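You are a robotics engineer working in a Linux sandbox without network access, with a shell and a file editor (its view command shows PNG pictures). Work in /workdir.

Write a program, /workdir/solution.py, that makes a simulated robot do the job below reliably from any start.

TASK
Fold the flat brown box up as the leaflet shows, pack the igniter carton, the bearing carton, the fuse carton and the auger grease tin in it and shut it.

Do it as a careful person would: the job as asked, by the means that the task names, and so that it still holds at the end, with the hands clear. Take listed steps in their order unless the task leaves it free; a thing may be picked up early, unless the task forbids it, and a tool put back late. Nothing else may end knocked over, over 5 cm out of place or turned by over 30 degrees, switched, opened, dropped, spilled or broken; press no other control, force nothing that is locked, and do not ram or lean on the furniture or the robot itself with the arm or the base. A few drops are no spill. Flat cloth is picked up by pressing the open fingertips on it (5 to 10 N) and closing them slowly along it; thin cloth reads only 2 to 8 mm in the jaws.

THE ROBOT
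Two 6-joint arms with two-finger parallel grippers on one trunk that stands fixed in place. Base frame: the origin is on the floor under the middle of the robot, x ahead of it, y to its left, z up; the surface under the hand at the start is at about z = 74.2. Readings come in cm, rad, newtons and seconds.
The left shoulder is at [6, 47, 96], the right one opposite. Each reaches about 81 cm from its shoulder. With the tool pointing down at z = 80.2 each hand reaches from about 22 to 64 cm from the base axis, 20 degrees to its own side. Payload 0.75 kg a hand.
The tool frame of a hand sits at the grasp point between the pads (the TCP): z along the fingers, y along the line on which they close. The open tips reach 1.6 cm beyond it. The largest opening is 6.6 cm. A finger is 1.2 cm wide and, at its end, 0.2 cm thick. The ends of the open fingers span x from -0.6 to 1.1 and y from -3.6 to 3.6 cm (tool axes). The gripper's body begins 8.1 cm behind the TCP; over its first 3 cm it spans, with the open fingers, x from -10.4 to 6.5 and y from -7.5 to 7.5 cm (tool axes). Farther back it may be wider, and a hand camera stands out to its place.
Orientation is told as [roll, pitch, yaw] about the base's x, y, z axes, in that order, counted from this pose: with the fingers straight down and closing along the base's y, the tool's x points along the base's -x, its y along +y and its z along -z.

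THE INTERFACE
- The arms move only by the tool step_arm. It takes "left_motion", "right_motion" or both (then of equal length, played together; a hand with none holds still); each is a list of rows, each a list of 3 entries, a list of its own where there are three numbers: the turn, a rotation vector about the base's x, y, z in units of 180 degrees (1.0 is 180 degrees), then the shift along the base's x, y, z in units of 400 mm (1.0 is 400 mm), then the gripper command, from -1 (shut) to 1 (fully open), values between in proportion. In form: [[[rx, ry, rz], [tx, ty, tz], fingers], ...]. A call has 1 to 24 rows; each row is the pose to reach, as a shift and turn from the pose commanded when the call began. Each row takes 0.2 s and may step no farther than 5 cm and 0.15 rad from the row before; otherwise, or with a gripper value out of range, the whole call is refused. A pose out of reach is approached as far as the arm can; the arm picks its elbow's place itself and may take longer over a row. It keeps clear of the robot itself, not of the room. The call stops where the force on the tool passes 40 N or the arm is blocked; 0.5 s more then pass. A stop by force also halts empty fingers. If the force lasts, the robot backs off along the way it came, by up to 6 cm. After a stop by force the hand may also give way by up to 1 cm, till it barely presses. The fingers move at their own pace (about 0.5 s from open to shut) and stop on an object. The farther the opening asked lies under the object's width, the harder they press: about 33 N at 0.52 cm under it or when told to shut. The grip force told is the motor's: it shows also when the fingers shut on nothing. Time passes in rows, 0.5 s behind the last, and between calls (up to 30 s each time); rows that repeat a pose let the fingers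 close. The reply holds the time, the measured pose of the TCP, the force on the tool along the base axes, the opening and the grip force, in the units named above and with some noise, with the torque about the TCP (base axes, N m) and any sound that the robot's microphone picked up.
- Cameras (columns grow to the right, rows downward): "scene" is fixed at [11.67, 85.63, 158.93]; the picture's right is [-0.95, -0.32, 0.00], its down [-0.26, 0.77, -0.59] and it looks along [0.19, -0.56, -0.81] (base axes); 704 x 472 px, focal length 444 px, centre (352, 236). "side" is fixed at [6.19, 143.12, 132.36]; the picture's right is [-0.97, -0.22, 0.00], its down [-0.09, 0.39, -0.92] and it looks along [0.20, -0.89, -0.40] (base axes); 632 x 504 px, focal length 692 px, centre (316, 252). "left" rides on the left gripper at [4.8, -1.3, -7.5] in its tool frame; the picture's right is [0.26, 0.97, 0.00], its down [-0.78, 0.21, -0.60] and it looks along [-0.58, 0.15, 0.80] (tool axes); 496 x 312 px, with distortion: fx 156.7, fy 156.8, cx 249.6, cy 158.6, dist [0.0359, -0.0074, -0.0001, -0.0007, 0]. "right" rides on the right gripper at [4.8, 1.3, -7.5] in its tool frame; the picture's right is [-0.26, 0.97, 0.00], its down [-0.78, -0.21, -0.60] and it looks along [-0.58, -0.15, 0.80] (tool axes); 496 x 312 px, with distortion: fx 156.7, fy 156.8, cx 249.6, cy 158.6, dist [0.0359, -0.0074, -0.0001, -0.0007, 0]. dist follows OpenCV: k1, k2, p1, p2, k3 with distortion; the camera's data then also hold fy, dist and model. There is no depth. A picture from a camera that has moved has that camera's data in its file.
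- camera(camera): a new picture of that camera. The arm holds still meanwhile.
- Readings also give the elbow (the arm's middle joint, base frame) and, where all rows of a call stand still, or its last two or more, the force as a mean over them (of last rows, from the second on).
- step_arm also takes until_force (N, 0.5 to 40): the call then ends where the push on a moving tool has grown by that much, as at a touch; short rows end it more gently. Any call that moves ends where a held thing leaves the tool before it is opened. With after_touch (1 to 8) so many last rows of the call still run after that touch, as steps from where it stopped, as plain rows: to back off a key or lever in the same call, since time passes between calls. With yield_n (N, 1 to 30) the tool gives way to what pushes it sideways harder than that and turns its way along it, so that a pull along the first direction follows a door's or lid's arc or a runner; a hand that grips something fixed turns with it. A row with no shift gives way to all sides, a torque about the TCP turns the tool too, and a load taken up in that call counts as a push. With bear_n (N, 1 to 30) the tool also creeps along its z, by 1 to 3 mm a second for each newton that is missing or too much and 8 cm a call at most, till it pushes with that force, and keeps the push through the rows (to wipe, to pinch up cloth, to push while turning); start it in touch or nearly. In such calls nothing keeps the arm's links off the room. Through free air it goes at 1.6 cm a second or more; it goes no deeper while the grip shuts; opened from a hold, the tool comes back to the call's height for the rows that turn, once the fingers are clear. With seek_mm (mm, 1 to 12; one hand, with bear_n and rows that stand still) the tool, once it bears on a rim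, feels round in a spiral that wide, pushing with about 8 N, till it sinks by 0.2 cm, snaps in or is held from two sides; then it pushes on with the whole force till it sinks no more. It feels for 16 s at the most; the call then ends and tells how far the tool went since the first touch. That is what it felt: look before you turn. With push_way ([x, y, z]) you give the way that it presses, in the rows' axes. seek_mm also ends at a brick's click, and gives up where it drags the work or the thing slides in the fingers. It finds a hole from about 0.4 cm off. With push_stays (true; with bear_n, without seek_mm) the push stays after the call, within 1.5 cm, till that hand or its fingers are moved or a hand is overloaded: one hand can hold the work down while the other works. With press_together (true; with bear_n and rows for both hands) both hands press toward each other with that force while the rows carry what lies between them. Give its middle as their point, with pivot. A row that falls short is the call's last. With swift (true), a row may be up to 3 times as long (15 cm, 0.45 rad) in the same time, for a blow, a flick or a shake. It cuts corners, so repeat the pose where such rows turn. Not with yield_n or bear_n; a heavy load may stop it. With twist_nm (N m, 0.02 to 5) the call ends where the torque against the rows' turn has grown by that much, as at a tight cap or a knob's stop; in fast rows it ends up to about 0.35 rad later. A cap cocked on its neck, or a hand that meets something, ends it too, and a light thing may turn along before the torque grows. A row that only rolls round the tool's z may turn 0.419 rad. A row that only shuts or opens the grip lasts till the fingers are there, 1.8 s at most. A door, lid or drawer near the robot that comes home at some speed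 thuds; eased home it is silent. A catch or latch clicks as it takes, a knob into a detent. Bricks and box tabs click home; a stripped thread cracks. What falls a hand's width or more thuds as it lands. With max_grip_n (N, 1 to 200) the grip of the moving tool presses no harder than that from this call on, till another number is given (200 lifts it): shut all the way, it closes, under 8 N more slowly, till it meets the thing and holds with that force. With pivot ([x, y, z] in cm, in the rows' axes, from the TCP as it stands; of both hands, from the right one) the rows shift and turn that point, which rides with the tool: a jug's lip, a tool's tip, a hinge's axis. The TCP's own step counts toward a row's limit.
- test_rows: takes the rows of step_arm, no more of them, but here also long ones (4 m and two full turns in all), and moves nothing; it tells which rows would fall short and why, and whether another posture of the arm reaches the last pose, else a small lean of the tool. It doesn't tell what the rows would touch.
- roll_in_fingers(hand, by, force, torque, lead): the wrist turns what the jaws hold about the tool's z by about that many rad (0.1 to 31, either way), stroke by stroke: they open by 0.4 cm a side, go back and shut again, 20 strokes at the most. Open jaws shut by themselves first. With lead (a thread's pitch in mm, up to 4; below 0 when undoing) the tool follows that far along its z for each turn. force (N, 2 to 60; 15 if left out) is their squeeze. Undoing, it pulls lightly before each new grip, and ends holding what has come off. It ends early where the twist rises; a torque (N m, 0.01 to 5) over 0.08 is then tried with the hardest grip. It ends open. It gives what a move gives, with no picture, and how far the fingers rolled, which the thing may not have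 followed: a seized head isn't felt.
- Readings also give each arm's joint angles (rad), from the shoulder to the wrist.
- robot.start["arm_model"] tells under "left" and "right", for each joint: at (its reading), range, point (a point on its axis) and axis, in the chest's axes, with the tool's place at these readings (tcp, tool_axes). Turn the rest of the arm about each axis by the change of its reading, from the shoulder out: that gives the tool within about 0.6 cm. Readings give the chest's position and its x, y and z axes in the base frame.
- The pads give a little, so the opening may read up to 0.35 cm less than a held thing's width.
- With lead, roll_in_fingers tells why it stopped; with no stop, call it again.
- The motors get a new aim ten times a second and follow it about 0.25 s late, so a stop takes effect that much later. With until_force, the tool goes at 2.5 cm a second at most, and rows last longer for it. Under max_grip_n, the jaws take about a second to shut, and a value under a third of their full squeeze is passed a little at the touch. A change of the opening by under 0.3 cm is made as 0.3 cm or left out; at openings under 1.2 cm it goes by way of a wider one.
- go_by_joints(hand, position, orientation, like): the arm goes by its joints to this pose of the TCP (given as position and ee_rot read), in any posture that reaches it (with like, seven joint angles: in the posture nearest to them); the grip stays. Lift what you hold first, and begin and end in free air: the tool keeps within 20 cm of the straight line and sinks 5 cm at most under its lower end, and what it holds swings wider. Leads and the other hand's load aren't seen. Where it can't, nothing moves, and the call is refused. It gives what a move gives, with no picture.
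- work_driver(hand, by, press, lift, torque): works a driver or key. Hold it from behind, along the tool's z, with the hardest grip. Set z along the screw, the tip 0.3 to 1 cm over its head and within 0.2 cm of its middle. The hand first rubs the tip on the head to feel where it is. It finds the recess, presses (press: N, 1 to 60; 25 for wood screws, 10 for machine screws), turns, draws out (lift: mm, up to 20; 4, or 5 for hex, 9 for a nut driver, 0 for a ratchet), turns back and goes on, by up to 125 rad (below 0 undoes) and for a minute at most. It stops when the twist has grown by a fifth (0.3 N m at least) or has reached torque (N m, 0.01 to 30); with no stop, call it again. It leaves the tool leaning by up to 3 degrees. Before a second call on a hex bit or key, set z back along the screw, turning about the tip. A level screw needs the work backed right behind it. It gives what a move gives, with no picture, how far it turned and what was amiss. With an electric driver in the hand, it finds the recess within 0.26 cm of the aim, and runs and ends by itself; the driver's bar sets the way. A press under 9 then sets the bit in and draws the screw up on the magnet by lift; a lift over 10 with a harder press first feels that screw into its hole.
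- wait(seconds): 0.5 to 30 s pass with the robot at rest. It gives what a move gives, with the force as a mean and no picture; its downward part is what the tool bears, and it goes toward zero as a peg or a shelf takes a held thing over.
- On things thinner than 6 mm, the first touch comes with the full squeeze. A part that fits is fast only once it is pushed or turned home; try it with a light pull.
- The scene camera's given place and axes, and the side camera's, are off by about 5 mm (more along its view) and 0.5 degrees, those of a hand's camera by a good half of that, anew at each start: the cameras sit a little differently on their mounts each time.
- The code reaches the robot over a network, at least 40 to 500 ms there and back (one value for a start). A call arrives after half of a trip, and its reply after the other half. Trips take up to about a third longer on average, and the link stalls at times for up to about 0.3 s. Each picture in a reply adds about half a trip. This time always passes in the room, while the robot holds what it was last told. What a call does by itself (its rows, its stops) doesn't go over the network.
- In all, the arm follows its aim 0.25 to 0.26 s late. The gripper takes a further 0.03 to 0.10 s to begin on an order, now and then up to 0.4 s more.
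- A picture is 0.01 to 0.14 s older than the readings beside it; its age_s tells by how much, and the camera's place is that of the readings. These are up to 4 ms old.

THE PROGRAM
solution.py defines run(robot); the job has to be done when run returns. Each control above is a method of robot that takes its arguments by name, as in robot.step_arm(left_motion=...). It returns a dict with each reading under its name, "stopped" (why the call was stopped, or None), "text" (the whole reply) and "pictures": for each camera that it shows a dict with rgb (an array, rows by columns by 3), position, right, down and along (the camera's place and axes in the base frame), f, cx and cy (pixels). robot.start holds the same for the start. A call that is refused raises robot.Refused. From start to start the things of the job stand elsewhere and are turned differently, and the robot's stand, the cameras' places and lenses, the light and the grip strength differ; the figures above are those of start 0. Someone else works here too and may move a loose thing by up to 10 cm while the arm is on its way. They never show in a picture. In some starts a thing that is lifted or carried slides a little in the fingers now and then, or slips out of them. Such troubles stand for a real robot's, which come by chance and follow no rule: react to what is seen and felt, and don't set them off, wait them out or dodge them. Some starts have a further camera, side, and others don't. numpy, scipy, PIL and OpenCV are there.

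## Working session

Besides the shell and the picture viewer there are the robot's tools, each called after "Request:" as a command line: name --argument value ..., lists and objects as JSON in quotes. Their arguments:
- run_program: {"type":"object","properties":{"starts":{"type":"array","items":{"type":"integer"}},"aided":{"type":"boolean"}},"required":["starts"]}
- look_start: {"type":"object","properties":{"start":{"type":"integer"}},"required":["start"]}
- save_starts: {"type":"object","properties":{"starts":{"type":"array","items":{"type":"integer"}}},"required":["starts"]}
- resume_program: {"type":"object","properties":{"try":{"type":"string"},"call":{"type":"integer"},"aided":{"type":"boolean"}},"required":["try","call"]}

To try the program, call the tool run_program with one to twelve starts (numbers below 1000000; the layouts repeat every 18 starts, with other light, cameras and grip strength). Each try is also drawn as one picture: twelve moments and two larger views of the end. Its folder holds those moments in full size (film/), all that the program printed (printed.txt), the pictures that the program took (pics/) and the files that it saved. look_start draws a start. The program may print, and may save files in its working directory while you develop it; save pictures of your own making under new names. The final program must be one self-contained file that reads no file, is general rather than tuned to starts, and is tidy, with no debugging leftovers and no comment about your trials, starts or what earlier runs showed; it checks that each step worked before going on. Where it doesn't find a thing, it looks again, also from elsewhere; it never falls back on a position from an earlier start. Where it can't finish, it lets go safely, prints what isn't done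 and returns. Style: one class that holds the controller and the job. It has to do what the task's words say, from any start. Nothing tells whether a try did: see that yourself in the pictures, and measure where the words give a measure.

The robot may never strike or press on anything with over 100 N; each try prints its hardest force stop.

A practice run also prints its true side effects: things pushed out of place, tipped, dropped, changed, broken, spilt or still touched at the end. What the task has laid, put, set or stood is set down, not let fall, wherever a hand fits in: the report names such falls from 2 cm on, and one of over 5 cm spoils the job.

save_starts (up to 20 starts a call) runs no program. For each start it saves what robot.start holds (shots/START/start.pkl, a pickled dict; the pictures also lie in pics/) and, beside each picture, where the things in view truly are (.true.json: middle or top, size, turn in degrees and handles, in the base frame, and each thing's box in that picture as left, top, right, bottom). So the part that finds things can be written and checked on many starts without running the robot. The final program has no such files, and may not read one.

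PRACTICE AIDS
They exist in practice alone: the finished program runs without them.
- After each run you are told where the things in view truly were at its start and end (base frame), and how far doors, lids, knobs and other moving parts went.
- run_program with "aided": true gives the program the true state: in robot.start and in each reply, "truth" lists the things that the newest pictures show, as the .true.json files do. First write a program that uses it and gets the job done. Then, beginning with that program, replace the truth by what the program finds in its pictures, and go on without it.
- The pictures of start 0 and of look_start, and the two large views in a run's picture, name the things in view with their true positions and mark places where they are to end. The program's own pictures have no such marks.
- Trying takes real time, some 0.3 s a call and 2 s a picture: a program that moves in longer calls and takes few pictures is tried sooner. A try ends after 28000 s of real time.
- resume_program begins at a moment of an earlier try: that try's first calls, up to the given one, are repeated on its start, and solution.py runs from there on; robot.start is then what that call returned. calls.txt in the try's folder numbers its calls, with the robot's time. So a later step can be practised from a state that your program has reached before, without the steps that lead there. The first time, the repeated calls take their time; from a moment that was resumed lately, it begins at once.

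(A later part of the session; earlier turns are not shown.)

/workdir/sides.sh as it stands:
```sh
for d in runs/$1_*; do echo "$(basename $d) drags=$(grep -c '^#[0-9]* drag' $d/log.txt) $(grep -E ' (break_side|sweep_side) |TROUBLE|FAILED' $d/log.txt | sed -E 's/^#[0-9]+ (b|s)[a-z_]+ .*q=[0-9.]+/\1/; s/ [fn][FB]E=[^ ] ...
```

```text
truly, at the start (base frame, cm): flat brown box middle [34.3, 12.0, 74.3], turned 9.0 degrees; igniter carton middle [41.0, -10.7, 75.3], turned 24.0 degrees; flat brown box inside top [34.2, 12.2, 74.5], turned 9.0 degrees; bearing carton middle [46.8, -24.1, 75.2], turned 48.0 degrees; fuse carton middle [57.3, -8.2, 75.2], turned 66.0 degrees; auger grease tin middle [32.9, -19.4, 75.3], turned -171.0 degrees; flat brown box inner wall middle [36.9, -4.9, 74.3], turned to 0.0 degrees (shut 90.0, open 0.0); flat brown box left side middle [21.8, 10.1, 74.3], turned to 0.0 degrees (shut 90.0, open 0.0); flat brown box wall top middle [36.5, -2.2, 74.3], turned to -0.0 degrees (shut 90.0, open 0.0); flat brown box left front ear middle [23.6, -1.5, 74.3], turned to -0.0 degrees (shut 90.0, open 0.0); flat brown box front wall middle [36.1, 0.6, 74.3], turned to -0.0 degrees (shut 90.0, open 0.0); flat brown box left back ear middle [20.0, 21.5, 74.3], turned to 0.0 degrees (shut 90.0, open 0.0); flat brown box back wall middle [32.4, 23.5, 74.3], turned to -0.0 degrees (shut 90.0, open 0.0); flat brown box right front ear middle [48.5, 2.4, 74.3], turned to -0.0 degrees (shut 90.0, open 0.0); flat brown box right side middle [46.7, 14.0, 74.3], turned to 0.0 degrees (shut 90.0, open 0.0); flat brown box right back ear middle [44.9, 25.4, 74.3], turned to 0.0 degrees (shut 90.0, open 0.0)
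truly, at the end (base frame, cm): flat brown box middle [34.9, -4.7, 74.3], turned -5.0 degrees; flat brown box inside top [34.9, -4.5, 74.5], turned -5.0 degrees; flat brown box wall top middle [34.2, -13.5, 79.3], turned to 88.9 degrees (shut 90.0, open 0.0); flat brown box front wall middle [34.1, -13.8, 76.8], turned to 89.4 degrees (shut 90.0, open 0.0); flat brown box inner wall middle [34.2, -13.1, 76.9], turned to 90.2 degrees (shut 90.0, open 0.0); flat brown box lid flap middle [34.2, -12.7, 76.6], turned to 85.1 degrees (shut 90.0, open 0.0); flat brown box back wall middle [35.6, 4.6, 76.8], turned to 87.6 degrees (shut 90.0, open 0.0); flat brown box lid middle [34.9, -4.0, 78.9], turned to 94.6 degrees (shut 90.0, open 0.0); flat brown box right lid wing middle [44.4, -5.0, 77.0], turned to 94.6 degrees (shut 90.0, open 0.0); flat brown box left side middle [24.8, -3.9, 76.8], turned to 90.7 degrees (shut 90.0, open 0.0); flat brown box right side middle [45.0, -5.5, 76.8], turned to 90.8 degrees (shut 90.0, open 0.0); box leaflet middle [69.3, 26.0, 87.5], turned -97.0 degrees
truly, parts that move: flat brown box inner wall turns from 90 (shut) to 0 (open) degrees: 0 at the start, 0 to 109.9 on the way, 90.2 at the end; flat brown box left side turns from 90 (shut) to 0 (open) degrees: 0 at the start, 0 to 148.3 on the way, 90.7 at the end; flat brown box wall top turns from 90 (shut) to 0 (open) degrees: -0 at the start, -0 to 97.3 on the way, 88.9 at the end; flat brown box left front ear turns from 90 (shut) to 0 (open) degrees: -0 at the start, -35.2 to 157.2 on the way, 89.6 at the end; flat brown box front wall turns from 90 (shut) to 0 (open) degrees: -0 at the start, -0.7 to 90.4 on the way, 89.4 at the end; flat brown box left back ear turns from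 90 (shut) to 0 (open) degrees: 0 at the start, -35.1 to 163.5 on the way, 90.3 at the end; flat brown box back wall turns from 90 (shut) to 0 (open) degrees: -0 at the start, -1.7 to 90.5 on the way, 87.6 at the end; flat brown box right front ear turns from 90 (shut) to 0 (open) degrees: -0 at the start, -43.4 to 157.3 on the way, 89.6 at the end

start 156: the program ran to its end; ended at 805 s after 472 calls; force stops 0; side effects: none; picture: runs/097_start156/film.png
truly, at the start (base frame, cm): flat brown box middle [40.1, 10.2, 74.3], turned 23.0 degrees; igniter carton middle [37.2, -23.3, 75.3], turned -79.0 degrees; flat brown box inside top [40.0, 10.4, 74.5], turned 23.0 degrees; bearing carton middle [52.7, -25.2, 75.2], turned -90.0 degrees; fuse carton middle [48.3, -16.1, 75.2], turned 92.0 degrees; auger grease tin middle [49.2, -38.7, 75.3], turned -178.0 degrees; flat brown box left side middle [28.5, 5.3, 74.3], turned to 0.0 degrees (shut 90.0, open 0.0); flat brown box front wall middle [44.6, -0.4, 74.3], turned to -0.0 degrees (shut 90.0, open 0.0); flat brown box left front ear middle [33.1, -5.5, 74.3], turned to -0.0 degrees (shut 90.0, open 0.0); flat brown box wall top middle [45.7, -3.0, 74.3], turned to -0.0 degrees (shut 90.0, open 0.0); flat brown box back wall middle [35.5, 20.9, 74.3], turned to -0.0 degrees (shut 90.0, open 0.0); flat brown box left back ear middle [23.9, 15.9, 74.3], turned to 0.0 degrees (shut 90.0, open 0.0); flat brown box inner wall middle [46.8, -5.5, 74.3], turned to -0.0 degrees (shut 90.0, open 0.0); flat brown box right side middle [51.7, 15.2, 74.3], turned to 0.0 degrees (shut 90.0, open 0.0); flat brown box right front ear middle [56.3, 4.4, 74.3], turned to -0.0 degrees (shut 90.0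, open 0.0); flat brown box right back ear middle [47.1, 25.8, 74.3], turned to 0.0 degrees (shut 90.0, open 0.0)
truly, at the end (base frame, cm): flat brown box middle [34.6, -1.2, 74.4], turned -1.0 degrees; igniter carton middle [30.6, -23.0, 75.3], turned -1.0 degrees; flat brown box inside top [34.6, -1.0, 74.5], turned -1.0 degrees; bearing carton middle [52.7, -25.2, 75.2], turned -90.0 degrees; fuse carton middle [26.9, -29.0, 75.2], turned -179.0 degrees; auger grease tin middle [49.2, -38.7, 75.3], turned -178.0 degrees; flat brown box wall top middle [34.4, -10.0, 79.3], turned to 89.2 degrees (shut 90.0, open 0.0); flat brown box front wall middle [34.4, -10.3, 76.8], turned to 89.4 degrees (shut 90.0, open 0.0); flat brown box inner wall middle [34.4, -9.6, 76.9], turned to 90.0 degrees (shut 90.0, open 0.0); flat brown box lid flap middle [35.4, 30.6, 82.1], turned to 1.3 degrees (shut 90.0, open 0.0); flat brown box left side middle [24.4, -0.9, 76.8], turned to 89.1 degrees (shut 90.0, open 0.0); flat brown box right side middle [44.7, -1.4, 76.8], turned to 90.4 degrees (shut 90.0, open 0.0); flat brown box lid middle [35.2, 20.8, 77.8], turned to 23.5 degrees (shut 90.0, open 0.0); flat brown box right back ear middle [42.2, 7.6, 76.8], turned to 87.6 degrees (shut 90.0, open 0.0); flat brown box left lid wing middle [23.6, 21.4, 77.9], turned to 0.1 degrees (shut 90.0, open 0.0); flat brown box right lid wing middle [46.8, 20.8, 77.9], turned to 0.1 degrees (shut 90.0, open 0.0)
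truly, parts that move: flat brown box left side turns from 90 (shut) to 0 (open) degrees: 0 at the start, 0 to 151.7 on the way, 89.1 at the end; flat brown box front wall turns from 90 (shut) to 0 (open) degrees: -0 at the start, -0 to 90 on the way, 89.4 at the end; flat brown box left front ear turns from 90 (shut) to 0 (open) degrees: -0 at the start, -48.5 to 156.8 on the way, 89.6 at the end; flat brown box wall top turns from 90 (shut) to 0 (open) degrees: -0 at the start, -0 to 97.5 on the way, 89.2 at the end; flat brown box back wall turns from 90 (shut) to 0 (open) degrees: -0 at the start, -0.4 to 3 on the way, -0 at the end; flat brown box left back ear turns from 90 (shut) to 0 (open) degrees: 0 at the start, -48.5 to 45.6 on the way, 45.6 at the end; flat brown box inner wall turns from 90 (shut) to 0 (open) degrees: -0 at the start, -0 to 110.2 on the way, 90 at the end; flat brown box right side turns from 90 (shut) to 0 (open) degrees: 0 at the start, 0 to 146.5 on the way, 90.4 at the end

start 157: the program ran to its end; ended at 1042 s after 735 calls; force stops 0; side effects: none; picture: runs/097_start157/film.png
truly, at the start (base frame, cm): flat brown box middle [44.7, 22.0, 74.3], turned -12.0 degrees; igniter carton middle [28.3, -7.6, 75.3], turned 7.0 degrees; flat brown box inside top [44.7, 22.2, 74.5], turned -12.0 degrees; bearing carton middle [38.4, -11.9, 75.2], turned 160.0 degrees; fuse carton middle [40.4, -22.1, 75.2], turned 9.0 degrees; auger grease tin middle [48.5, -3.1, 75.3], turned 100.0 degrees; flat brown box left side middle [32.3, 24.6, 74.3], turned to 0.0 degrees (shut 90.0, open 0.0); flat brown box front wall middle [42.3, 10.6, 74.3], turned to -0.0 degrees (shut 90.0, open 0.0); flat brown box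 back wall middle [47.1, 33.4, 74.3], turned to -0.0 degrees (shut 90.0, open 0.0); flat brown box left back ear middle [34.7, 35.9, 74.3], turned to 0.0 degrees (shut 90.0, open 0.0); flat brown box left front ear middle [29.9, 13.1, 74.3], turned to -0.0 degrees (shut 90.0, open 0.0); flat brown box wall top middle [41.7, 7.9, 74.3], turned to -0.0 degrees (shut 90.0, open 0.0); flat brown box inner wall middle [41.2, 5.2, 74.3], turned to 0.0 degrees (shut 90.0, open 0.0); flat brown box right side middle [57.0, 19.4, 74.3], turned to 0.0 degrees (shut 90.0, open 0.0); flat brown box right back ear middle [59.4, 30.8, 74.3], turned to 0.0 degrees (shut 90.0, open 0.0); flat brown box right front ear middle [54.6, 7.9, 74.3], turned to -0.0 degrees (shut 90.0, open 0.0)
truly, at the end (base frame, cm): flat brown box middle [34.5, -5.1, 74.3], turned -4.0 degrees; flat brown box inside top [34.5, -4.9, 74.5], turned -4.0 degrees; flat brown box wall top middle [33.9, -13.9, 79.3], turned to 81.6 degrees (shut 90.0, open 0.0); flat brown box front wall middle [33.9, -14.3, 76.8], turned to 89.5 degrees (shut 90.0, open 0.0); flat brown box inner wall middle [34.0, -13.6, 76.9], turned to 97.5 degrees (shut 90.0, open 0.0); flat brown box back wall middle [35.1, 4.1, 76.8], turned to 87.6 degrees (shut 90.0, open 0.0); flat brown box lid flap middle [34.0, -13.1, 76.6], turned to 85.2 degrees (shut 90.0, open 0.0); flat brown box lid middle [34.5, -4.4, 78.9], turned to 94.6 degrees (shut 90.0, open 0.0); flat brown box left lid wing middle [25.0, -4.1, 77.0], turned to 95.0 degrees (shut 90.0, open 0.0); flat brown box left side middle [24.4, -4.5, 76.8], turned to 90.3 degrees (shut 90.0, open 0.0); flat brown box right side middle [44.6, -5.7, 76.8], turned to 90.2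 degrees (shut 90.0, open 0.0); box leaflet middle [74.0, 23.0, 87.5], turned -90.0 degrees
truly, parts that move: flat brown box left side turns from 90 (shut) to 0 (open) degrees: 0 at the start, 0 to 148.8 on the way, 90.3 at the end; flat brown box front wall turns from 90 (shut) to 0 (open) degrees: -0 at the start, -0.5 to 90 on the way, 89.5 at the end; flat brown box back wall turns from 90 (shut) to 0 (open) degrees: -0 at the start, -0.2 to 90.5 on the way, 87.6 at the end; flat brown box left back ear turns from 90 (shut) to 0 (open) degrees: 0 at the start, -37.2 to 163.3 on the way, 89.5 at the end; flat brown box left front ear turns from 90 (shut) to 0 (open) degrees: -0 at the start, -37.3 to 161.2 on the way, 89.6 at the end; flat brown box wall top turns from 90 (shut) to 0 (open) degrees: -0 at the start, -0 to 97.6 on the way, 81.6 at the end; flat brown box inner wall turns from 90 (shut) to 0 (open) degrees: 0 at the start, 0 to 110 on the way, 97.5 at the end; flat brown box right side turns from 90 (shut) to 0 (open) degrees: 0 at the start, 0 to 146.9 on the way, 90.2 at the end

start 158: the program ran to its end; ended at 888 s after 648 calls; force stops 0; side effects: none; picture: runs/097_start158/film.png
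truly, at the start (base frame, cm): flat brown box middle [33.8, 18.7, 74.3], turned -8.0 degrees; igniter carton middle [28.4, -12.2, 75.3], turned 178.0 degrees; flat brown box inside top [33.8, 18.9, 74.5], turned -8.0 degrees; bearing carton middle [46.9, -18.8, 75.2], turned 10.0 degrees; fuse carton middle [31.9, -29.4, 75.2], turned 56.0 degrees; auger grease tin middle [42.3, -9.3, 75.3], turned 148.0 degrees; flat brown box front wall middle [32.1, 7.2, 74.3], turned to -0.0 degrees (shut 90.0, open 0.0); flat brown box wall top middle [31.7, 4.5, 74.3], turned to -0.0 degrees (shut 90.0, open 0.0); flat brown box inner wall middle [31.3, 1.8, 74.3], turned to 0.0 degrees (shut 90.0, open 0.0); flat brown box left side middle [21.3, 20.6, 74.3], turned to 0.0 degrees (shut 90.0, open 0.0); flat brown box left front ear middle [19.6, 9.0, 74.3], turned to -0.0 degrees (shut 90.0, open 0.0); flat brown box right side middle [46.3, 16.9, 74.3], turned to 0.0 degrees (shut 90.0, open 0.0); flat brown box right front ear middle [44.6, 5.3, 74.3], turned to -0.0 degrees (shut 90.0, open 0.0); flat brown box back wall middle [35.5, 30.2, 74.3], turned to -0.0 degrees (shut 90.0, open 0.0); box leaflet middle [60.8, 16.9, 87.5], turned -92.0 degrees; flat brown box left back ear middle [23.1, 32.0, 74.3], turned to 0.0 degrees (shut 90.0, open 0.0)
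truly, at the end (base frame, cm): flat brown box inside top [33.7, -4.9, 74.5], turned -4.0 degrees; flat brown box wall top middle [33.1, -13.9, 79.3], turned to 89.1 degrees (shut 90.0, open 0.0); flat brown box front wall middle [33.0, -14.2, 76.8], turned to 89.4 degrees (shut 90.0, open 0.0); flat brown box inner wall middle [33.1, -13.5, 76.9], turned to 90.1 degrees (shut 90.0, open 0.0); flat brown box lid flap middle [33.1, -13.1, 76.6], turned to 85.1 degrees (shut 90.0, open 0.0); flat brown box back wall middle [34.3, 4.2, 76.8], turned to 87.6 degrees (shut 90.0, open 0.0); flat brown box lid middle [33.7, -4.4, 78.9], turned to 94.6 degrees (shut 90.0, open 0.0); flat brown box left lid wing middle [24.1, -4.0, 77.0], turned to 94.3 degrees (shut 90.0, open 0.0); flat brown box right lid wing middle [43.2, -5.3, 77.0], turned to 94.3 degrees (shut 90.0, open 0.0); flat brown box left side middle [23.5, -4.4, 76.8], turned to 90.7 degrees (shut 90.0, open 0.0); flat brown box right side middle [43.8, -5.7, 76.8], turned to 90.1 degrees (shut 90.0, open 0.0); box leaflet middle [61.0, 17.0, 87.5], turned -92.0 degrees
truly, parts that move: flat brown box front wall turns from 90 (shut) to 0 (open) degrees: -0 at the start, -1.4 to 90.5 on the way, 89.4 at the end; flat brown box wall top turns from 90 (shut) to 0 (open) degrees: -0 at the start, -0.1 to 97.7 on the way, 89.1 at the end; flat brown box inner wall turns from 90 (shut) to 0 (open) degrees: 0 at the start, 0 to 110.2 on the way, 90.1 at the end; flat brown box left side turns from 90 (shut) to 0 (open) degrees: 0 at the start, 0 to 152.3 on the way, 90.7 at the end; flat brown box left front ear turns from 90 (shut) to 0 (open) degrees: -0 at the start, -50.4 to 157.1 on the way, 89.6 at the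 end; flat brown box right side turns from 90 (shut) to 0 (open) degrees: 0 at the start, 0 to 146.9 on the way, 90.1 at the end; flat brown box right front ear turns from 90 (shut) to 0 (open) degrees: -0 at the start, -28.6 to 157 on the way, 89.6 at the end; flat brown box back wall turns from 90 (shut) to 0 (open) degrees: -0 at the start, -0.8 to 90.5 on the way, 87.6 at the end

start 159: the program ran to its end; ended at 1186 s after 662 calls; force stops 1, the hardest at 40 N; side effects: none; picture: runs/097_start159/film.png
truly, at the start (base frame, cm): flat brown box middle [30.1, 15.9, 74.3], turned -20.0 degrees; igniter carton middle [30.1, -29.9, 75.3], turned -5.0 degrees; flat brown box inside top [30.2, 16.1, 74.5], turned -20.0 degrees; bearing carton middle [48.4, -15.2, 75.2], turned -91.0 degrees; fuse carton middle [33.4, -21.0, 75.2], turned 32.0 degrees; auger grease tin middle [26.5, -9.1, 75.3], turned 95.0 degrees; flat brown box right side middle [42.0, 11.6, 74.3], turned to 0.0 degrees (shut 90.0, open 0.0); flat brown box right front ear middle [37.9, 0.6, 74.3], turned to -0.0 degrees (shut 90.0, open 0.0); flat brown box front wall middle [26.1, 5.0, 74.3], turned to -0.0 degrees (shut 90.0, open 0.0); flat brown box wall top middle [25.2, 2.4, 74.3], turned to -0.0 degrees (shut 90.0, open 0.0); flat brown box inner wall middle [24.2, -0.2, 74.3], turned to 0.0 degrees (shut 90.0, open 0.0); flat brown box right back ear middle [46.0, 22.5, 74.3], turned to 0.0 degrees (shut 90.0, open 0.0); flat brown box back wall middle [34.1, 26.8, 74.3], turned to -0.0 degrees (shut 90.0, open 0.0); flat brown box left side middle [18.3, 20.3, 74.3], turned to 0.0 degrees (shut 90.0, open 0.0); flat brown box left back ear middle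 [22.3, 31.1, 74.3], turned to 0.0 degrees (shut 90.0, open 0.0); flat brown box right lid wing middle [49.0, 33.6, 74.3], turned to 0.0 degrees (shut 90.0, open 0.0)
truly, at the end (base frame, cm): flat brown box inside top [33.7, -3.7, 74.5], turned -4.0 degrees; flat brown box wall top middle [33.0, -12.7, 79.3], turned to 80.2 degrees (shut 90.0, open 0.0); flat brown box inner wall middle [33.1, -12.4, 77.0], turned to 98.9 degrees (shut 90.0, open 0.0); flat brown box front wall middle [33.0, -13.1, 76.8], turned to 89.5 degrees (shut 90.0, open 0.0); flat brown box lid flap middle [33.1, -11.9, 76.6], turned to 85.3 degrees (shut 90.0, open 0.0); flat brown box back wall middle [34.4, 5.3, 76.8], turned to 87.6 degrees (shut 90.0, open 0.0); flat brown box lid middle [33.8, -3.2, 78.9], turned to 94.4 degrees (shut 90.0, open 0.0); flat brown box left side middle [23.6, -3.1, 76.8], turned to 90.7 degrees (shut 90.0, open 0.0); flat brown box right side middle [43.8, -4.7, 76.8], turned to 90.3 degrees (shut 90.0, open 0.0); box leaflet middle [62.5, 31.8, 87.5], turned -96.0 degrees
truly, parts that move: flat brown box right side turns from 90 (shut) to 0 (open) degrees: 0 at the start, 0 to 145.7 on the way, 90.3 at the end; flat brown box right front ear turns from 90 (shut) to 0 (open) degrees: -0 at the start, -26.6 to 157.4 on the way, 89.6 at the end; flat brown box front wall turns from 90 (shut) to 0 (open) degrees: -0 at the start, -0.7 to 90 on the way, 89.5 at the end; flat brown box wall top turns from 90 (shut) to 0 (open) degrees: -0 at the start, -0 to 97.5 on the way, 80.2 at the end; flat brown box inner wall turns from 90 (shut) to 0 (open) degrees: 0 at the start, 0 to 109.6 on the way, 98.9 at the end; flat brown box right back ear turns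 from 90 (shut) to 0 (open) degrees: 0 at the start, -26.6 to 162.9 on the way, 90 at the end; flat brown box back wall turns from 90 (shut) to 0 (open) degrees: -0 at the start, -0.5 to 90.5 on the way, 87.6 at the end; flat brown box left side turns from 90 (shut) to 0 (open) degrees: 0 at the start, 0 to 147.6 on the way, 90.7 at the end

start 160: the program ran to its end; ended at 1134 s after 683 calls; force stops 0; side effects: none; picture: runs/097_start160/film.png
truly, at the start (base frame, cm): flat brown box middle [31.7, 14.8, 74.3], turned -1.0 degrees; igniter carton middle [33.3, -18.8, 75.3], turned -59.0 degrees; flat brown box inside top [31.7, 15.0, 74.5], turned -1.0 degrees; bearing carton middle [44.0, -25.2, 75.2], turned -164.0 degrees; fuse carton middle [49.9, -14.9, 75.2], turned -30.0 degrees; auger grease tin middle [34.4, -31.3, 75.3], turned -118.0 degrees; flat brown box front wall middle [31.5, 3.2, 74.3], turned to -0.0 degrees (shut 90.0, open 0.0); flat brown box wall top middle [31.4, 0.4, 74.3], turned to -0.0 degrees (shut 90.0, open 0.0); flat brown box inner wall middle [31.3, -2.3, 74.3], turned to 0.0 degrees (shut 90.0, open 0.0); flat brown box left front ear middle [18.9, 3.4, 74.3], turned to -0.0 degrees (shut 90.0, open 0.0); flat brown box left side middle [19.1, 15.1, 74.3], turned to 0.0 degrees (shut 90.0, open 0.0); flat brown box right front ear middle [44.1, 2.8, 74.3], turned to -0.0 degrees (shut 90.0, open 0.0); flat brown box right side middle [44.3, 14.6, 74.3], turned to 0.0 degrees (shut 90.0, open 0.0); flat brown box back wall middle [31.9, 26.5, 74.3], turned to -0.0 degrees (shut 90.0, open 0.0); flat brown box left back ear middle [19.3, 26.7, 74.3], turned to 0.0 degrees (shut 90.0, open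 0.0); flat brown box right back ear middle [44.5, 26.2, 74.3], turned to 0.0 degrees (shut 90.0, open 0.0)
truly, at the end (base frame, cm): flat brown box inside top [34.1, -4.7, 74.5], turned -4.0 degrees; flat brown box wall top middle [33.5, -13.7, 79.3], turned to 85.1 degrees (shut 90.0, open 0.0); flat brown box front wall middle [33.5, -14.0, 76.8], turned to 89.4 degrees (shut 90.0, open 0.0); flat brown box inner wall middle [33.6, -13.3, 76.9], turned to 94.0 degrees (shut 90.0, open 0.0); flat brown box lid flap middle [33.6, -12.8, 76.6], turned to 85.1 degrees (shut 90.0, open 0.0); flat brown box back wall middle [34.8, 4.4, 76.8], turned to 87.6 degrees (shut 90.0, open 0.0); flat brown box lid middle [34.2, -4.1, 78.9], turned to 94.6 degrees (shut 90.0, open 0.0); flat brown box left side middle [24.0, -4.2, 76.8], turned to 90.9 degrees (shut 90.0, open 0.0); flat brown box right side middle [44.2, -5.5, 76.8], turned to 90.2 degrees (shut 90.0, open 0.0); box leaflet middle [65.5, 11.7, 87.5], turned -97.0 degrees
truly, parts that move: flat brown box front wall turns from 90 (shut) to 0 (open) degrees: -0 at the start, -0 to 90 on the way, 89.4 at the end; flat brown box wall top turns from 90 (shut) to 0 (open) degrees: -0 at the start, -0 to 97.5 on the way, 85.1 at the end; flat brown box inner wall turns from 90 (shut) to 0 (open) degrees: 0 at the start, 0 to 110.3 on the way, 94 at the end; flat brown box left front ear turns from 90 (shut) to 0 (open) degrees: -0 at the start, -46.4 to 159.4 on the way, 89.6 at the end; flat brown box left side turns from 90 (shut) to 0 (open) degrees: 0 at the start, 0 to 151.1 on the way, 90.9 at the end; flat brown box right front ear turns from 90 (shut) to 0 (open) degrees: -0 at the start, -28.1 to 158.2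 on the way, 89.6 at the end; flat brown box right side turns from 90 (shut) to 0 (open) degrees: 0 at the start, 0 to 146.8 on the way, 90.2 at the end; flat brown box back wall turns from 90 (shut) to 0 (open) degrees: -0 at the start, -0.5 to 90.5 on the way, 87.6 at the end

start 161: the program ran to its end; ended at 968 s after 675 calls; force stops 0; side effects: none; picture: runs/097_start161/film.png
truly, at the start (base frame, cm): flat brown box middle [38.7, 25.0, 74.3], turned 11.0 degrees; igniter carton middle [44.9, -4.6, 75.3], turned -6.0 degrees; flat brown box inside top [38.7, 25.1, 74.5], turned 11.0 degrees; bearing carton middle [25.2, -22.4, 75.2], turned 86.0 degrees; fuse carton middle [36.3, -13.3, 75.2], turned 42.0 degrees; auger grease tin middle [53.4, -12.9, 75.3], turned 173.0 degrees; flat brown box left front ear middle [28.6, 11.1, 74.3], turned to -0.0 degrees (shut 90.0, open 0.0); flat brown box front wall middle [40.9, 13.5, 74.3], turned to -0.0 degrees (shut 90.0, open 0.0); flat brown box wall top middle [41.4, 10.8, 74.3], turned to -0.0 degrees (shut 90.0, open 0.0); flat brown box inner wall middle [42.0, 8.1, 74.3], turned to 0.0 degrees (shut 90.0, open 0.0); flat brown box left side middle [26.3, 22.6, 74.3], turned to 0.0 degrees (shut 90.0, open 0.0); flat brown box right front ear middle [53.3, 15.8, 74.3], turned to -0.0 degrees (shut 90.0, open 0.0); flat brown box right side middle [51.1, 27.3, 74.3], turned to 0.0 degrees (shut 90.0, open 0.0); flat brown box left back ear middle [24.2, 34.0, 74.3], turned to 0.0 degrees (shut 90.0, open 0.0); flat brown box back wall middle [36.5, 36.4, 74.3], turned to -0.0 degrees (shut 90.0, open 0.0); flat brown box right back ear middle [48.9, 38.7, 74.3], turned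 to 0.0 degrees (shut 90.0, open 0.0)
truly, at the end (base frame, cm): flat brown box inside top [33.5, -4.5, 74.5], turned -2.0 degrees; flat brown box wall top middle [33.2, -13.5, 79.3], turned to 81.7 degrees (shut 90.0, open 0.0); flat brown box front wall middle [33.2, -13.8, 76.8], turned to 89.5 degrees (shut 90.0, open 0.0); flat brown box inner wall middle [33.2, -13.1, 76.9], turned to 97.4 degrees (shut 90.0, open 0.0); flat brown box lid flap middle [33.2, -12.6, 76.6], turned to 85.1 degrees (shut 90.0, open 0.0); flat brown box back wall middle [33.9, 4.6, 76.8], turned to 87.6 degrees (shut 90.0, open 0.0); flat brown box lid middle [33.5, -3.9, 78.9], turned to 94.6 degrees (shut 90.0, open 0.0); flat brown box left side middle [23.4, -4.2, 76.8], turned to 90.8 degrees (shut 90.0, open 0.0); flat brown box right side middle [43.6, -5.0, 76.8], turned to 90.2 degrees (shut 90.0, open 0.0); box leaflet middle [70.2, 26.1, 87.5], turned -104.0 degrees
truly, parts that move: flat brown box left front ear turns from 90 (shut) to 0 (open) degrees: -0 at the start, -45.1 to 158.8 on the way, 89.6 at the end; flat brown box front wall turns from 90 (shut) to 0 (open) degrees: -0 at the start, -0 to 90.4 on the way, 89.5 at the end; flat brown box wall top turns from 90 (shut) to 0 (open) degrees: -0 at the start, -0 to 97.4 on the way, 81.7 at the end; flat brown box inner wall turns from 90 (shut) to 0 (open) degrees: 0 at the start, 0 to 110 on the way, 97.4 at the end; flat brown box left side turns from 90 (shut) to 0 (open) degrees: 0 at the start, 0 to 150.8 on the way, 90.8 at the end; flat brown box right front ear turns from 90 (shut) to 0 (open) degrees: -0 at the start, -23.7 to 156.8 on the way, 89.6 at the end; flat brown box right side turns from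 90 (shut) to 0 (open) degrees: 0 at the start, 0 to 144.7 on the way, 90.2 at the end; flat brown box left back ear turns from 90 (shut) to 0 (open) degrees: 0 at the start, -45 to 163.1 on the way, 90 at the end

start 162: the program ran to its end; ended at 944 s after 714 calls; force stops 0; side effects: none; picture: runs/097_start162/film.png
truly, at the start (base frame, cm): flat brown box middle [31.2, 32.9, 74.3], turned -3.0 degrees; igniter carton middle [24.9, -4.1, 75.3], turned -105.0 degrees; flat brown box inside top [31.2, 33.0, 74.5], turned -3.0 degrees; bearing carton middle [33.6, -17.2, 75.2], turned 5.0 degrees; fuse carton middle [45.9, 7.2, 75.2], turned 137.0 degrees; auger grease tin middle [47.9, -8.9, 75.3], turned 30.0 degrees; flat brown box front wall middle [30.7, 21.2, 74.3], turned to -0.0 degrees (shut 90.0, open 0.0); flat brown box wall top middle [30.5, 18.5, 74.3], turned to -0.0 degrees (shut 90.0, open 0.0); flat brown box inner wall middle [30.4, 15.7, 74.3], turned to 0.0 degrees (shut 90.0, open 0.0); flat brown box right front ear middle [43.2, 20.5, 74.3], turned to -0.0 degrees (shut 90.0, open 0.0); flat brown box right side middle [43.8, 32.2, 74.3], turned to 0.0 degrees (shut 90.0, open 0.0); flat brown box left front ear middle [18.1, 21.7, 74.3], turned to -0.0 degrees (shut 90.0, open 0.0); flat brown box left side middle [18.6, 33.5, 74.3], turned to 0.0 degrees (shut 90.0, open 0.0); flat brown box back wall middle [31.8, 44.5, 74.3], turned to -0.0 degrees (shut 90.0, open 0.0); flat brown box right back ear middle [44.4, 43.8, 74.3], turned to 0.0 degrees (shut 90.0, open 0.0); flat brown box left back ear middle [19.2, 45.0, 74.3], turned to 0.0 degrees (shut 90.0, open 0.0)
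truly, at the end (base frame, cm): flat brown box inside top [34.8, -4.1, 74.5], turned -3.0 degrees; flat brown box wall top middle [34.3, -13.1, 79.3], turned to 84.2 degrees (shut 90.0, open 0.0); flat brown box front wall middle [34.3, -13.5, 76.8], turned to 89.4 degrees (shut 90.0, open 0.0); flat brown box inner wall middle [34.4, -12.8, 76.9], turned to 95.0 degrees (shut 90.0, open 0.0); flat brown box lid flap middle [34.4, -12.3, 76.6], turned to 85.1 degrees (shut 90.0, open 0.0); flat brown box back wall middle [35.3, 4.9, 76.8], turned to 87.6 degrees (shut 90.0, open 0.0); flat brown box lid middle [34.8, -3.6, 78.9], turned to 94.6 degrees (shut 90.0, open 0.0); flat brown box left side middle [24.7, -3.8, 76.8], turned to 90.3 degrees (shut 90.0, open 0.0); flat brown box right side middle [44.9, -4.8, 76.8], turned to 90.2 degrees (shut 90.0, open 0.0); box leaflet middle [66.6, 29.3, 87.5], turned -101.0 degrees
truly, parts that move: flat brown box front wall turns from 90 (shut) to 0 (open) degrees: -0 at the start, -0 to 89.9 on the way, 89.4 at the end; flat brown box wall top turns from 90 (shut) to 0 (open) degrees: -0 at the start, -0 to 97.4 on the way, 84.2 at the end; flat brown box inner wall turns from 90 (shut) to 0 (open) degrees: 0 at the start, 0 to 102.3 on the way, 95 at the end; flat brown box right front ear turns from 90 (shut) to 0 (open) degrees: -0 at the start, -27.9 to 157.9 on the way, 89.6 at the end; flat brown box right side turns from 90 (shut) to 0 (open) degrees: 0 at the start, 0 to 146.7 on the way, 90.2 at the end; flat brown box left front ear turns from 90 (shut) to 0 (open) degrees: -0 at the start, -51.4 to 157.2 on the way, 89.6 at the end; flat brown box left side turns from 90 (shut) to 0 (open) degrees: 0 at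 the start, 0 to 152.7 on the way, 90.3 at the end; flat brown box back wall turns from 90 (shut) to 0 (open) degrees: -0 at the start, -0.9 to 90.5 on the way, 87.6 at the end

start 169: the program ran to its end; ended at 1115 s after 663 calls; force stops 0; side effects: none; picture: runs/097_start169/film.png
truly, at the start (base frame, cm): flat brown box middle [30.8, 24.1, 74.3], turned 9.0 degrees; igniter carton middle [30.9, -3.2, 75.3], turned -84.0 degrees; flat brown box inside top [30.8, 24.2, 74.5], turned 9.0 degrees; bearing carton middle [33.1, -21.1, 75.2], turned -47.0 degrees; fuse carton middle [42.0, -1.7, 75.2], turned 94.0 degrees; auger grease tin middle [39.0, -10.4, 75.3], turned 59.0 degrees; box leaflet middle [62.2, 31.1, 87.5], turned -88.0 degrees; flat brown box right side middle [43.2, 26.1, 74.3], turned to 0.0 degrees (shut 90.0, open 0.0); flat brown box right back ear middle [41.3, 37.5, 74.3], turned to 0.0 degrees (shut 90.0, open 0.0); flat brown box right front ear middle [45.1, 14.5, 74.3], turned to -0.0 degrees (shut 90.0, open 0.0); flat brown box back wall middle [28.9, 35.5, 74.3], turned to -0.0 degrees (shut 90.0, open 0.0); flat brown box inner wall middle [33.6, 7.1, 74.3], turned to 0.0 degrees (shut 90.0, open 0.0); flat brown box front wall middle [32.7, 12.6, 74.3], turned to -0.0 degrees (shut 90.0, open 0.0); flat brown box right lid wing middle [38.4, 48.7, 74.3], turned to 0.0 degrees (shut 90.0, open 0.0); flat brown box wall top middle [33.1, 9.8, 74.3], turned to -0.0 degrees (shut 90.0, open 0.0); flat brown box lid middle [27.0, 46.5, 74.3], turned to 0.0 degrees (shut 90.0, open 0.0)
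truly, at the end (base frame, cm): flat brown box middle [34.5, -5.1, 74.3], turned -3.0 degrees; flat brown box inside top [34.5, -4.9, 74.5], turned -3.0 degrees; flat brown box wall top middle [34.1, -13.9, 79.3], turned to 82.0 degrees (shut 90.0, open 0.0); flat brown box front wall middle [34.0, -14.2, 76.8], turned to 89.5 degrees (shut 90.0, open 0.0); flat brown box inner wall middle [34.1, -13.5, 76.9], turned to 97.1 degrees (shut 90.0, open 0.0); flat brown box back wall middle [34.9, 4.2, 76.8], turned to 87.6 degrees (shut 90.0, open 0.0); flat brown box lid flap middle [34.1, -13.1, 76.6], turned to 85.1 degrees (shut 90.0, open 0.0); flat brown box lid middle [34.5, -4.4, 78.9], turned to 94.6 degrees (shut 90.0, open 0.0); flat brown box left lid wing middle [25.0, -4.2, 77.0], turned to 95.1 degrees (shut 90.0, open 0.0); flat brown box left side middle [24.4, -4.6, 76.8], turned to 90.7 degrees (shut 90.0, open 0.0); flat brown box right side middle [44.6, -5.5, 76.8], turned to 89.9 degrees (shut 90.0, open 0.0); box leaflet middle [62.2, 31.1, 87.5], turned -88.0 degrees
truly, parts that move: flat brown box right side turns from 90 (shut) to 0 (open) degrees: 0 at the start, 0 to 147.2 on the way, 89.9 at the end; flat brown box right back ear turns from 90 (shut) to 0 (open) degrees: 0 at the start, -30 to 164 on the way, 90 at the end; flat brown box right front ear turns from 90 (shut) to 0 (open) degrees: -0 at the start, -30.1 to 157.3 on the way, 89.6 at the end; flat brown box back wall turns from 90 (shut) to 0 (open) degrees: -0 at the start, -0.8 to 90.5 on the way, 87.6 at the end; flat brown box inner wall turns from 90 (shut) to 0 (open) degrees: 0 at the start, 0 to 109.6 on the way, 97.1 at the end; flat brown box front wall turns from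 90 (shut) to 0 (open) degrees: -0 at the start, -1.2 to 90 on the way, 89.5 at the end; flat brown box right lid wing turns from 90 (shut) to 0 (open) degrees: 0 at the start, 0 to 172 on the way, 95.5 at the end; flat brown box wall top turns from 90 (shut) to 0 (open) degrees: -0 at the start, -0 to 97.6 on the way, 82 at the end
```

```bash
cd /workdir; cp safe_4.py solution.py; bash sides.sh 097; for d in runs/097_*; do echo "$(basename $d) $(grep -c 'shut saved' $d/log.txt) $(grep -E 'MISS|PULL|thud' $d/log.txt | cut -c6-50 | tr '\n' '|')"; done
```

```text
097_start151 drags=1 b fS=15|s fS=88|b nS=25|s nS=90|
097_start153 drags=1 b fS=22|s fS=89|b nS=26|s nS=88|
097_start154 drags=1 b fS=22|s fS=89|b nS=28|s nS=89|
097_start155 drags=1 b fS=21|s fS=91|b nS=25|s nS=88|
097_start156 drags=4 b fS=20|s fS=89|b nS=25|s nS=89|FAILED RuntimeError('raising the back wall did not succeed') ['fold_back:1707', 'attempt:1787']|
097_start157 drags=2 b fS=11|b fS=28|s fS=89|b nS=26|s nS=88|T633(stopped in row 8 (right hand):)|T661(the fuse carton could not be g)|
097_start158 drags=1 b fS=22|s fS=89|b nS=24|s nS=90|
097_start159 drags=2 b fS=24|s fS=88|b nS=27|s nS=89|T320(stopped in row 3 (left hand): )|T572(stopped in row 6 (right hand):)|
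097_start160 drags=1 b fS=20|s fS=89|b nS=27|s nS=90|T529(stopped in row 10 (right hand))|T557(the igniter carton could not b)|T625(stopped in row 3 (right hand):)|
097_start161 drags=2 b fS=10|b fS=29|s fS=88|b nS=24|s nS=89|
097_start162 drags=2 b fS=22|s fS=88|b|b nS=21|s nS=86|
097_start169 drags=1 b fS=21|s fS=89|b nS=26|s nS=89|
097_start151 1 
097_start153 1 
097_start154 1 
097_start155 1 
097_start156 0  MISS 16 igniter carton z79.1 [ 36.73 -23.1  |
097_start157 1  PULL 644 fuse carton [ 37.86 -17.26 166.5 ] |
097_start158 1  MISS 16 bearing carton z79.0 [ 47.46 -19.03 |
097_start159 1  MISS 40 auger grease tin z79.0 [26.74 -9.26 |
097_start160 1  PULL 540 igniter carton [ 30.81  -9.39 171.7|
097_start161 1  MISS 578 igniter carton z79.4 [ 27.22 -34.66|
097_start162 1 
097_start169 1 
```

```bash
cd /workdir; ls; wc -l src/*.py; cat runs/097_start156/log.txt | head -150
```

```text
L.sh
__pycache__
bd.py
build.py
cal0.py
cal1.py
cal2.py
chk.py
core.py
ctl.py
dev.py
dry.py
e1.py
ed.py
ev.pkl
ev.py
exp.py
fits.pkl
fr.py
full.py
gd.py
geo.py
goods.py
gs.py
gt.pkl
gt.py
gt2.pkl
gt2.py
hs.py
job.py
lib.py
low.pkl
low.py
low2.py
low3.py
lshim.py
mont.py
ncc.py
ncc2.py
old
old_full.py
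packed.py
pairs.pkl
pic_of.py
pics
plot.py
pre_tidy.py
runs
safe_1.py
safe_2.py
safe_3.py
safe_4.py
sd.py
shim.py
shots
showfit.py
sides.sh
sight.py
solution.py
src
src_071
src_076
src_078
src_083
src_087
src_093
start0
summ.py
sysid.py
t.py
t1.py
t2.py
t3.py
t4.py
t5.py
t6.py
t7.py
t8.py
t9.py
tshim.py
tx.py
vis0.py
wb.py
wb2.py
  155 src/0_head.py
  302 src/1_arms.py
  364 src/2_sight.py
  388 src/3_goods.py
  185 src/4_sides.py
  183 src/5_front.py
  196 src/6_lid.py
   56 src/9_tail.py
 1829 total
resume None 0.012
== prepare saved 12 clock None real 19
   >> UNLIKE 16 igniter carton [ 36.73 -23.1  101.77] [44.1, -23.2, 75.3]
   >> MISS 16 igniter carton z79.1 [ 36.73 -23.1  101.77] None [44.1, -23.2, 75.3]
== clear_the_table saved 44 clock None real 65
#59 drag 35.4 7.6 12.5 e[-0.3 -0.3  0.4] q=1.00
#73 drag 34.5 7.3 6.7 e[-0.5 -0.3  0.6] q=1.00
#87 drag 33.7 6.9 3.8 e[-0.4 -0.3  0.5] q=1.00
#101 drag 32.2 6.8 1.7 e[-0.4 -0.3  0.6] q=0.99
#118 calibrate 32.2 7.0 1.9 e[-0.4 -0.1  0.8] q=1.00
#151 break_side 32.0 6.7 2.3 e[-0.4 -0.2  0.4] q=0.99 fS=20
#176 sweep_side 31.8 6.9 1.6 e[-0.3 -0.2  0.8] q=0.99 fS=89 fFE=-13 fBE=-11
== far_side saved 176 clock None real 282
#190 carry 39.6 4.9 -0.0 e[-0.4 -0.2  0.8] q=0.99
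   >> 198 left hand out of reach, approached as far as the arm can: row 1 (row 1: the arm would meet the robot's body; short by 0.8 cm and 0.017 rad)
#222 break_side 39.7 4.7 -0.6 e[-0.4 -0.2  0.4] q=0.99 nS=25
#246 sweep_side 39.6 5.0 -0.1 e[-0.5 -0.2  0.7] q=0.99 nS=89 nFE=-25 nBE=-23
== near_side saved 246 clock None real 405
#260 carry 35.5 7.0 0.2 e[-0.4 -0.2  0.5] q=0.99
#281 bend_ear 35.6 7.0 0.2 e[-0.4 -0.1  0.5] q=0.99 fS=85 fFE=83~30
#295 bend_ear 35.7 7.0 0.6 e[-0.3 -0.2  0.6] q=0.99 nFE=83~30
== front_ears saved 296 clock 512.0 real 512
#315 lift_front 35.2 7.8 0.4 e[-0.4 -0.3  0.4] q=1.00 FW=30 fS=89 nS=91(88)
   >> 341 heard: click, click
#352 close_front 35.1 7.9 0.6 e[-0.4 -0.1  0.6] q=1.00 FW=91 WT=80~4(91) IW=100~4(88)
== fold_front saved 352 clock None real 618
#366 carry 35.6 0.9 0.3 e[-0.4 -0.2  0.5] q=1.00 fFE=90 nFE=90
#387 bend_ear 35.4 0.9 0.7 e[-0.4 -0.1  0.7] q=0.99 fBE=85(88)
   >> 394 left hand out of reach, approached as far as the arm can: row 3 (row 3: the arm would meet the robot's body; short by 0.9 cm and 0.0 rad)
   >> 395 left hand out of reach, approached as far as the arm can: row 3 (row 3: the arm would meet the robot's body; short by 0.7 cm and 0.0 rad)
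#401 bend_ear 35.4 0.9 0.7 e[-0.4 -0.1  0.7] q=1.00 nBE=83~30(46)
== back_ears saved 402 clock 686.6 real 723
#430 raise_lid 35.1 -0.0 -0.3 e[-0.4 -0.1  0.7] q=1.00 WT=82(89) L=22
#451 raise_lid 34.7 -0.6 -0.6 e[-0.4 -0.1  0.5] q=1.00
#472 raise_lid 34.2 -1.3 -0.9 e[-0.4 -0.1  0.5] q=1.00
FAILED RuntimeError('raising the back wall did not succeed') ['fold_back:1707', 'attempt:1787']
x=34.6 y=-1.2 yaw=-1.36 FW=89.4 WT=89.2 IW=90 L=23.5 LF=1.3 fS=90.4 fFE=89.6 fBE=87.6 nS=89.1 nFE=89.6 nBE=45.6
```

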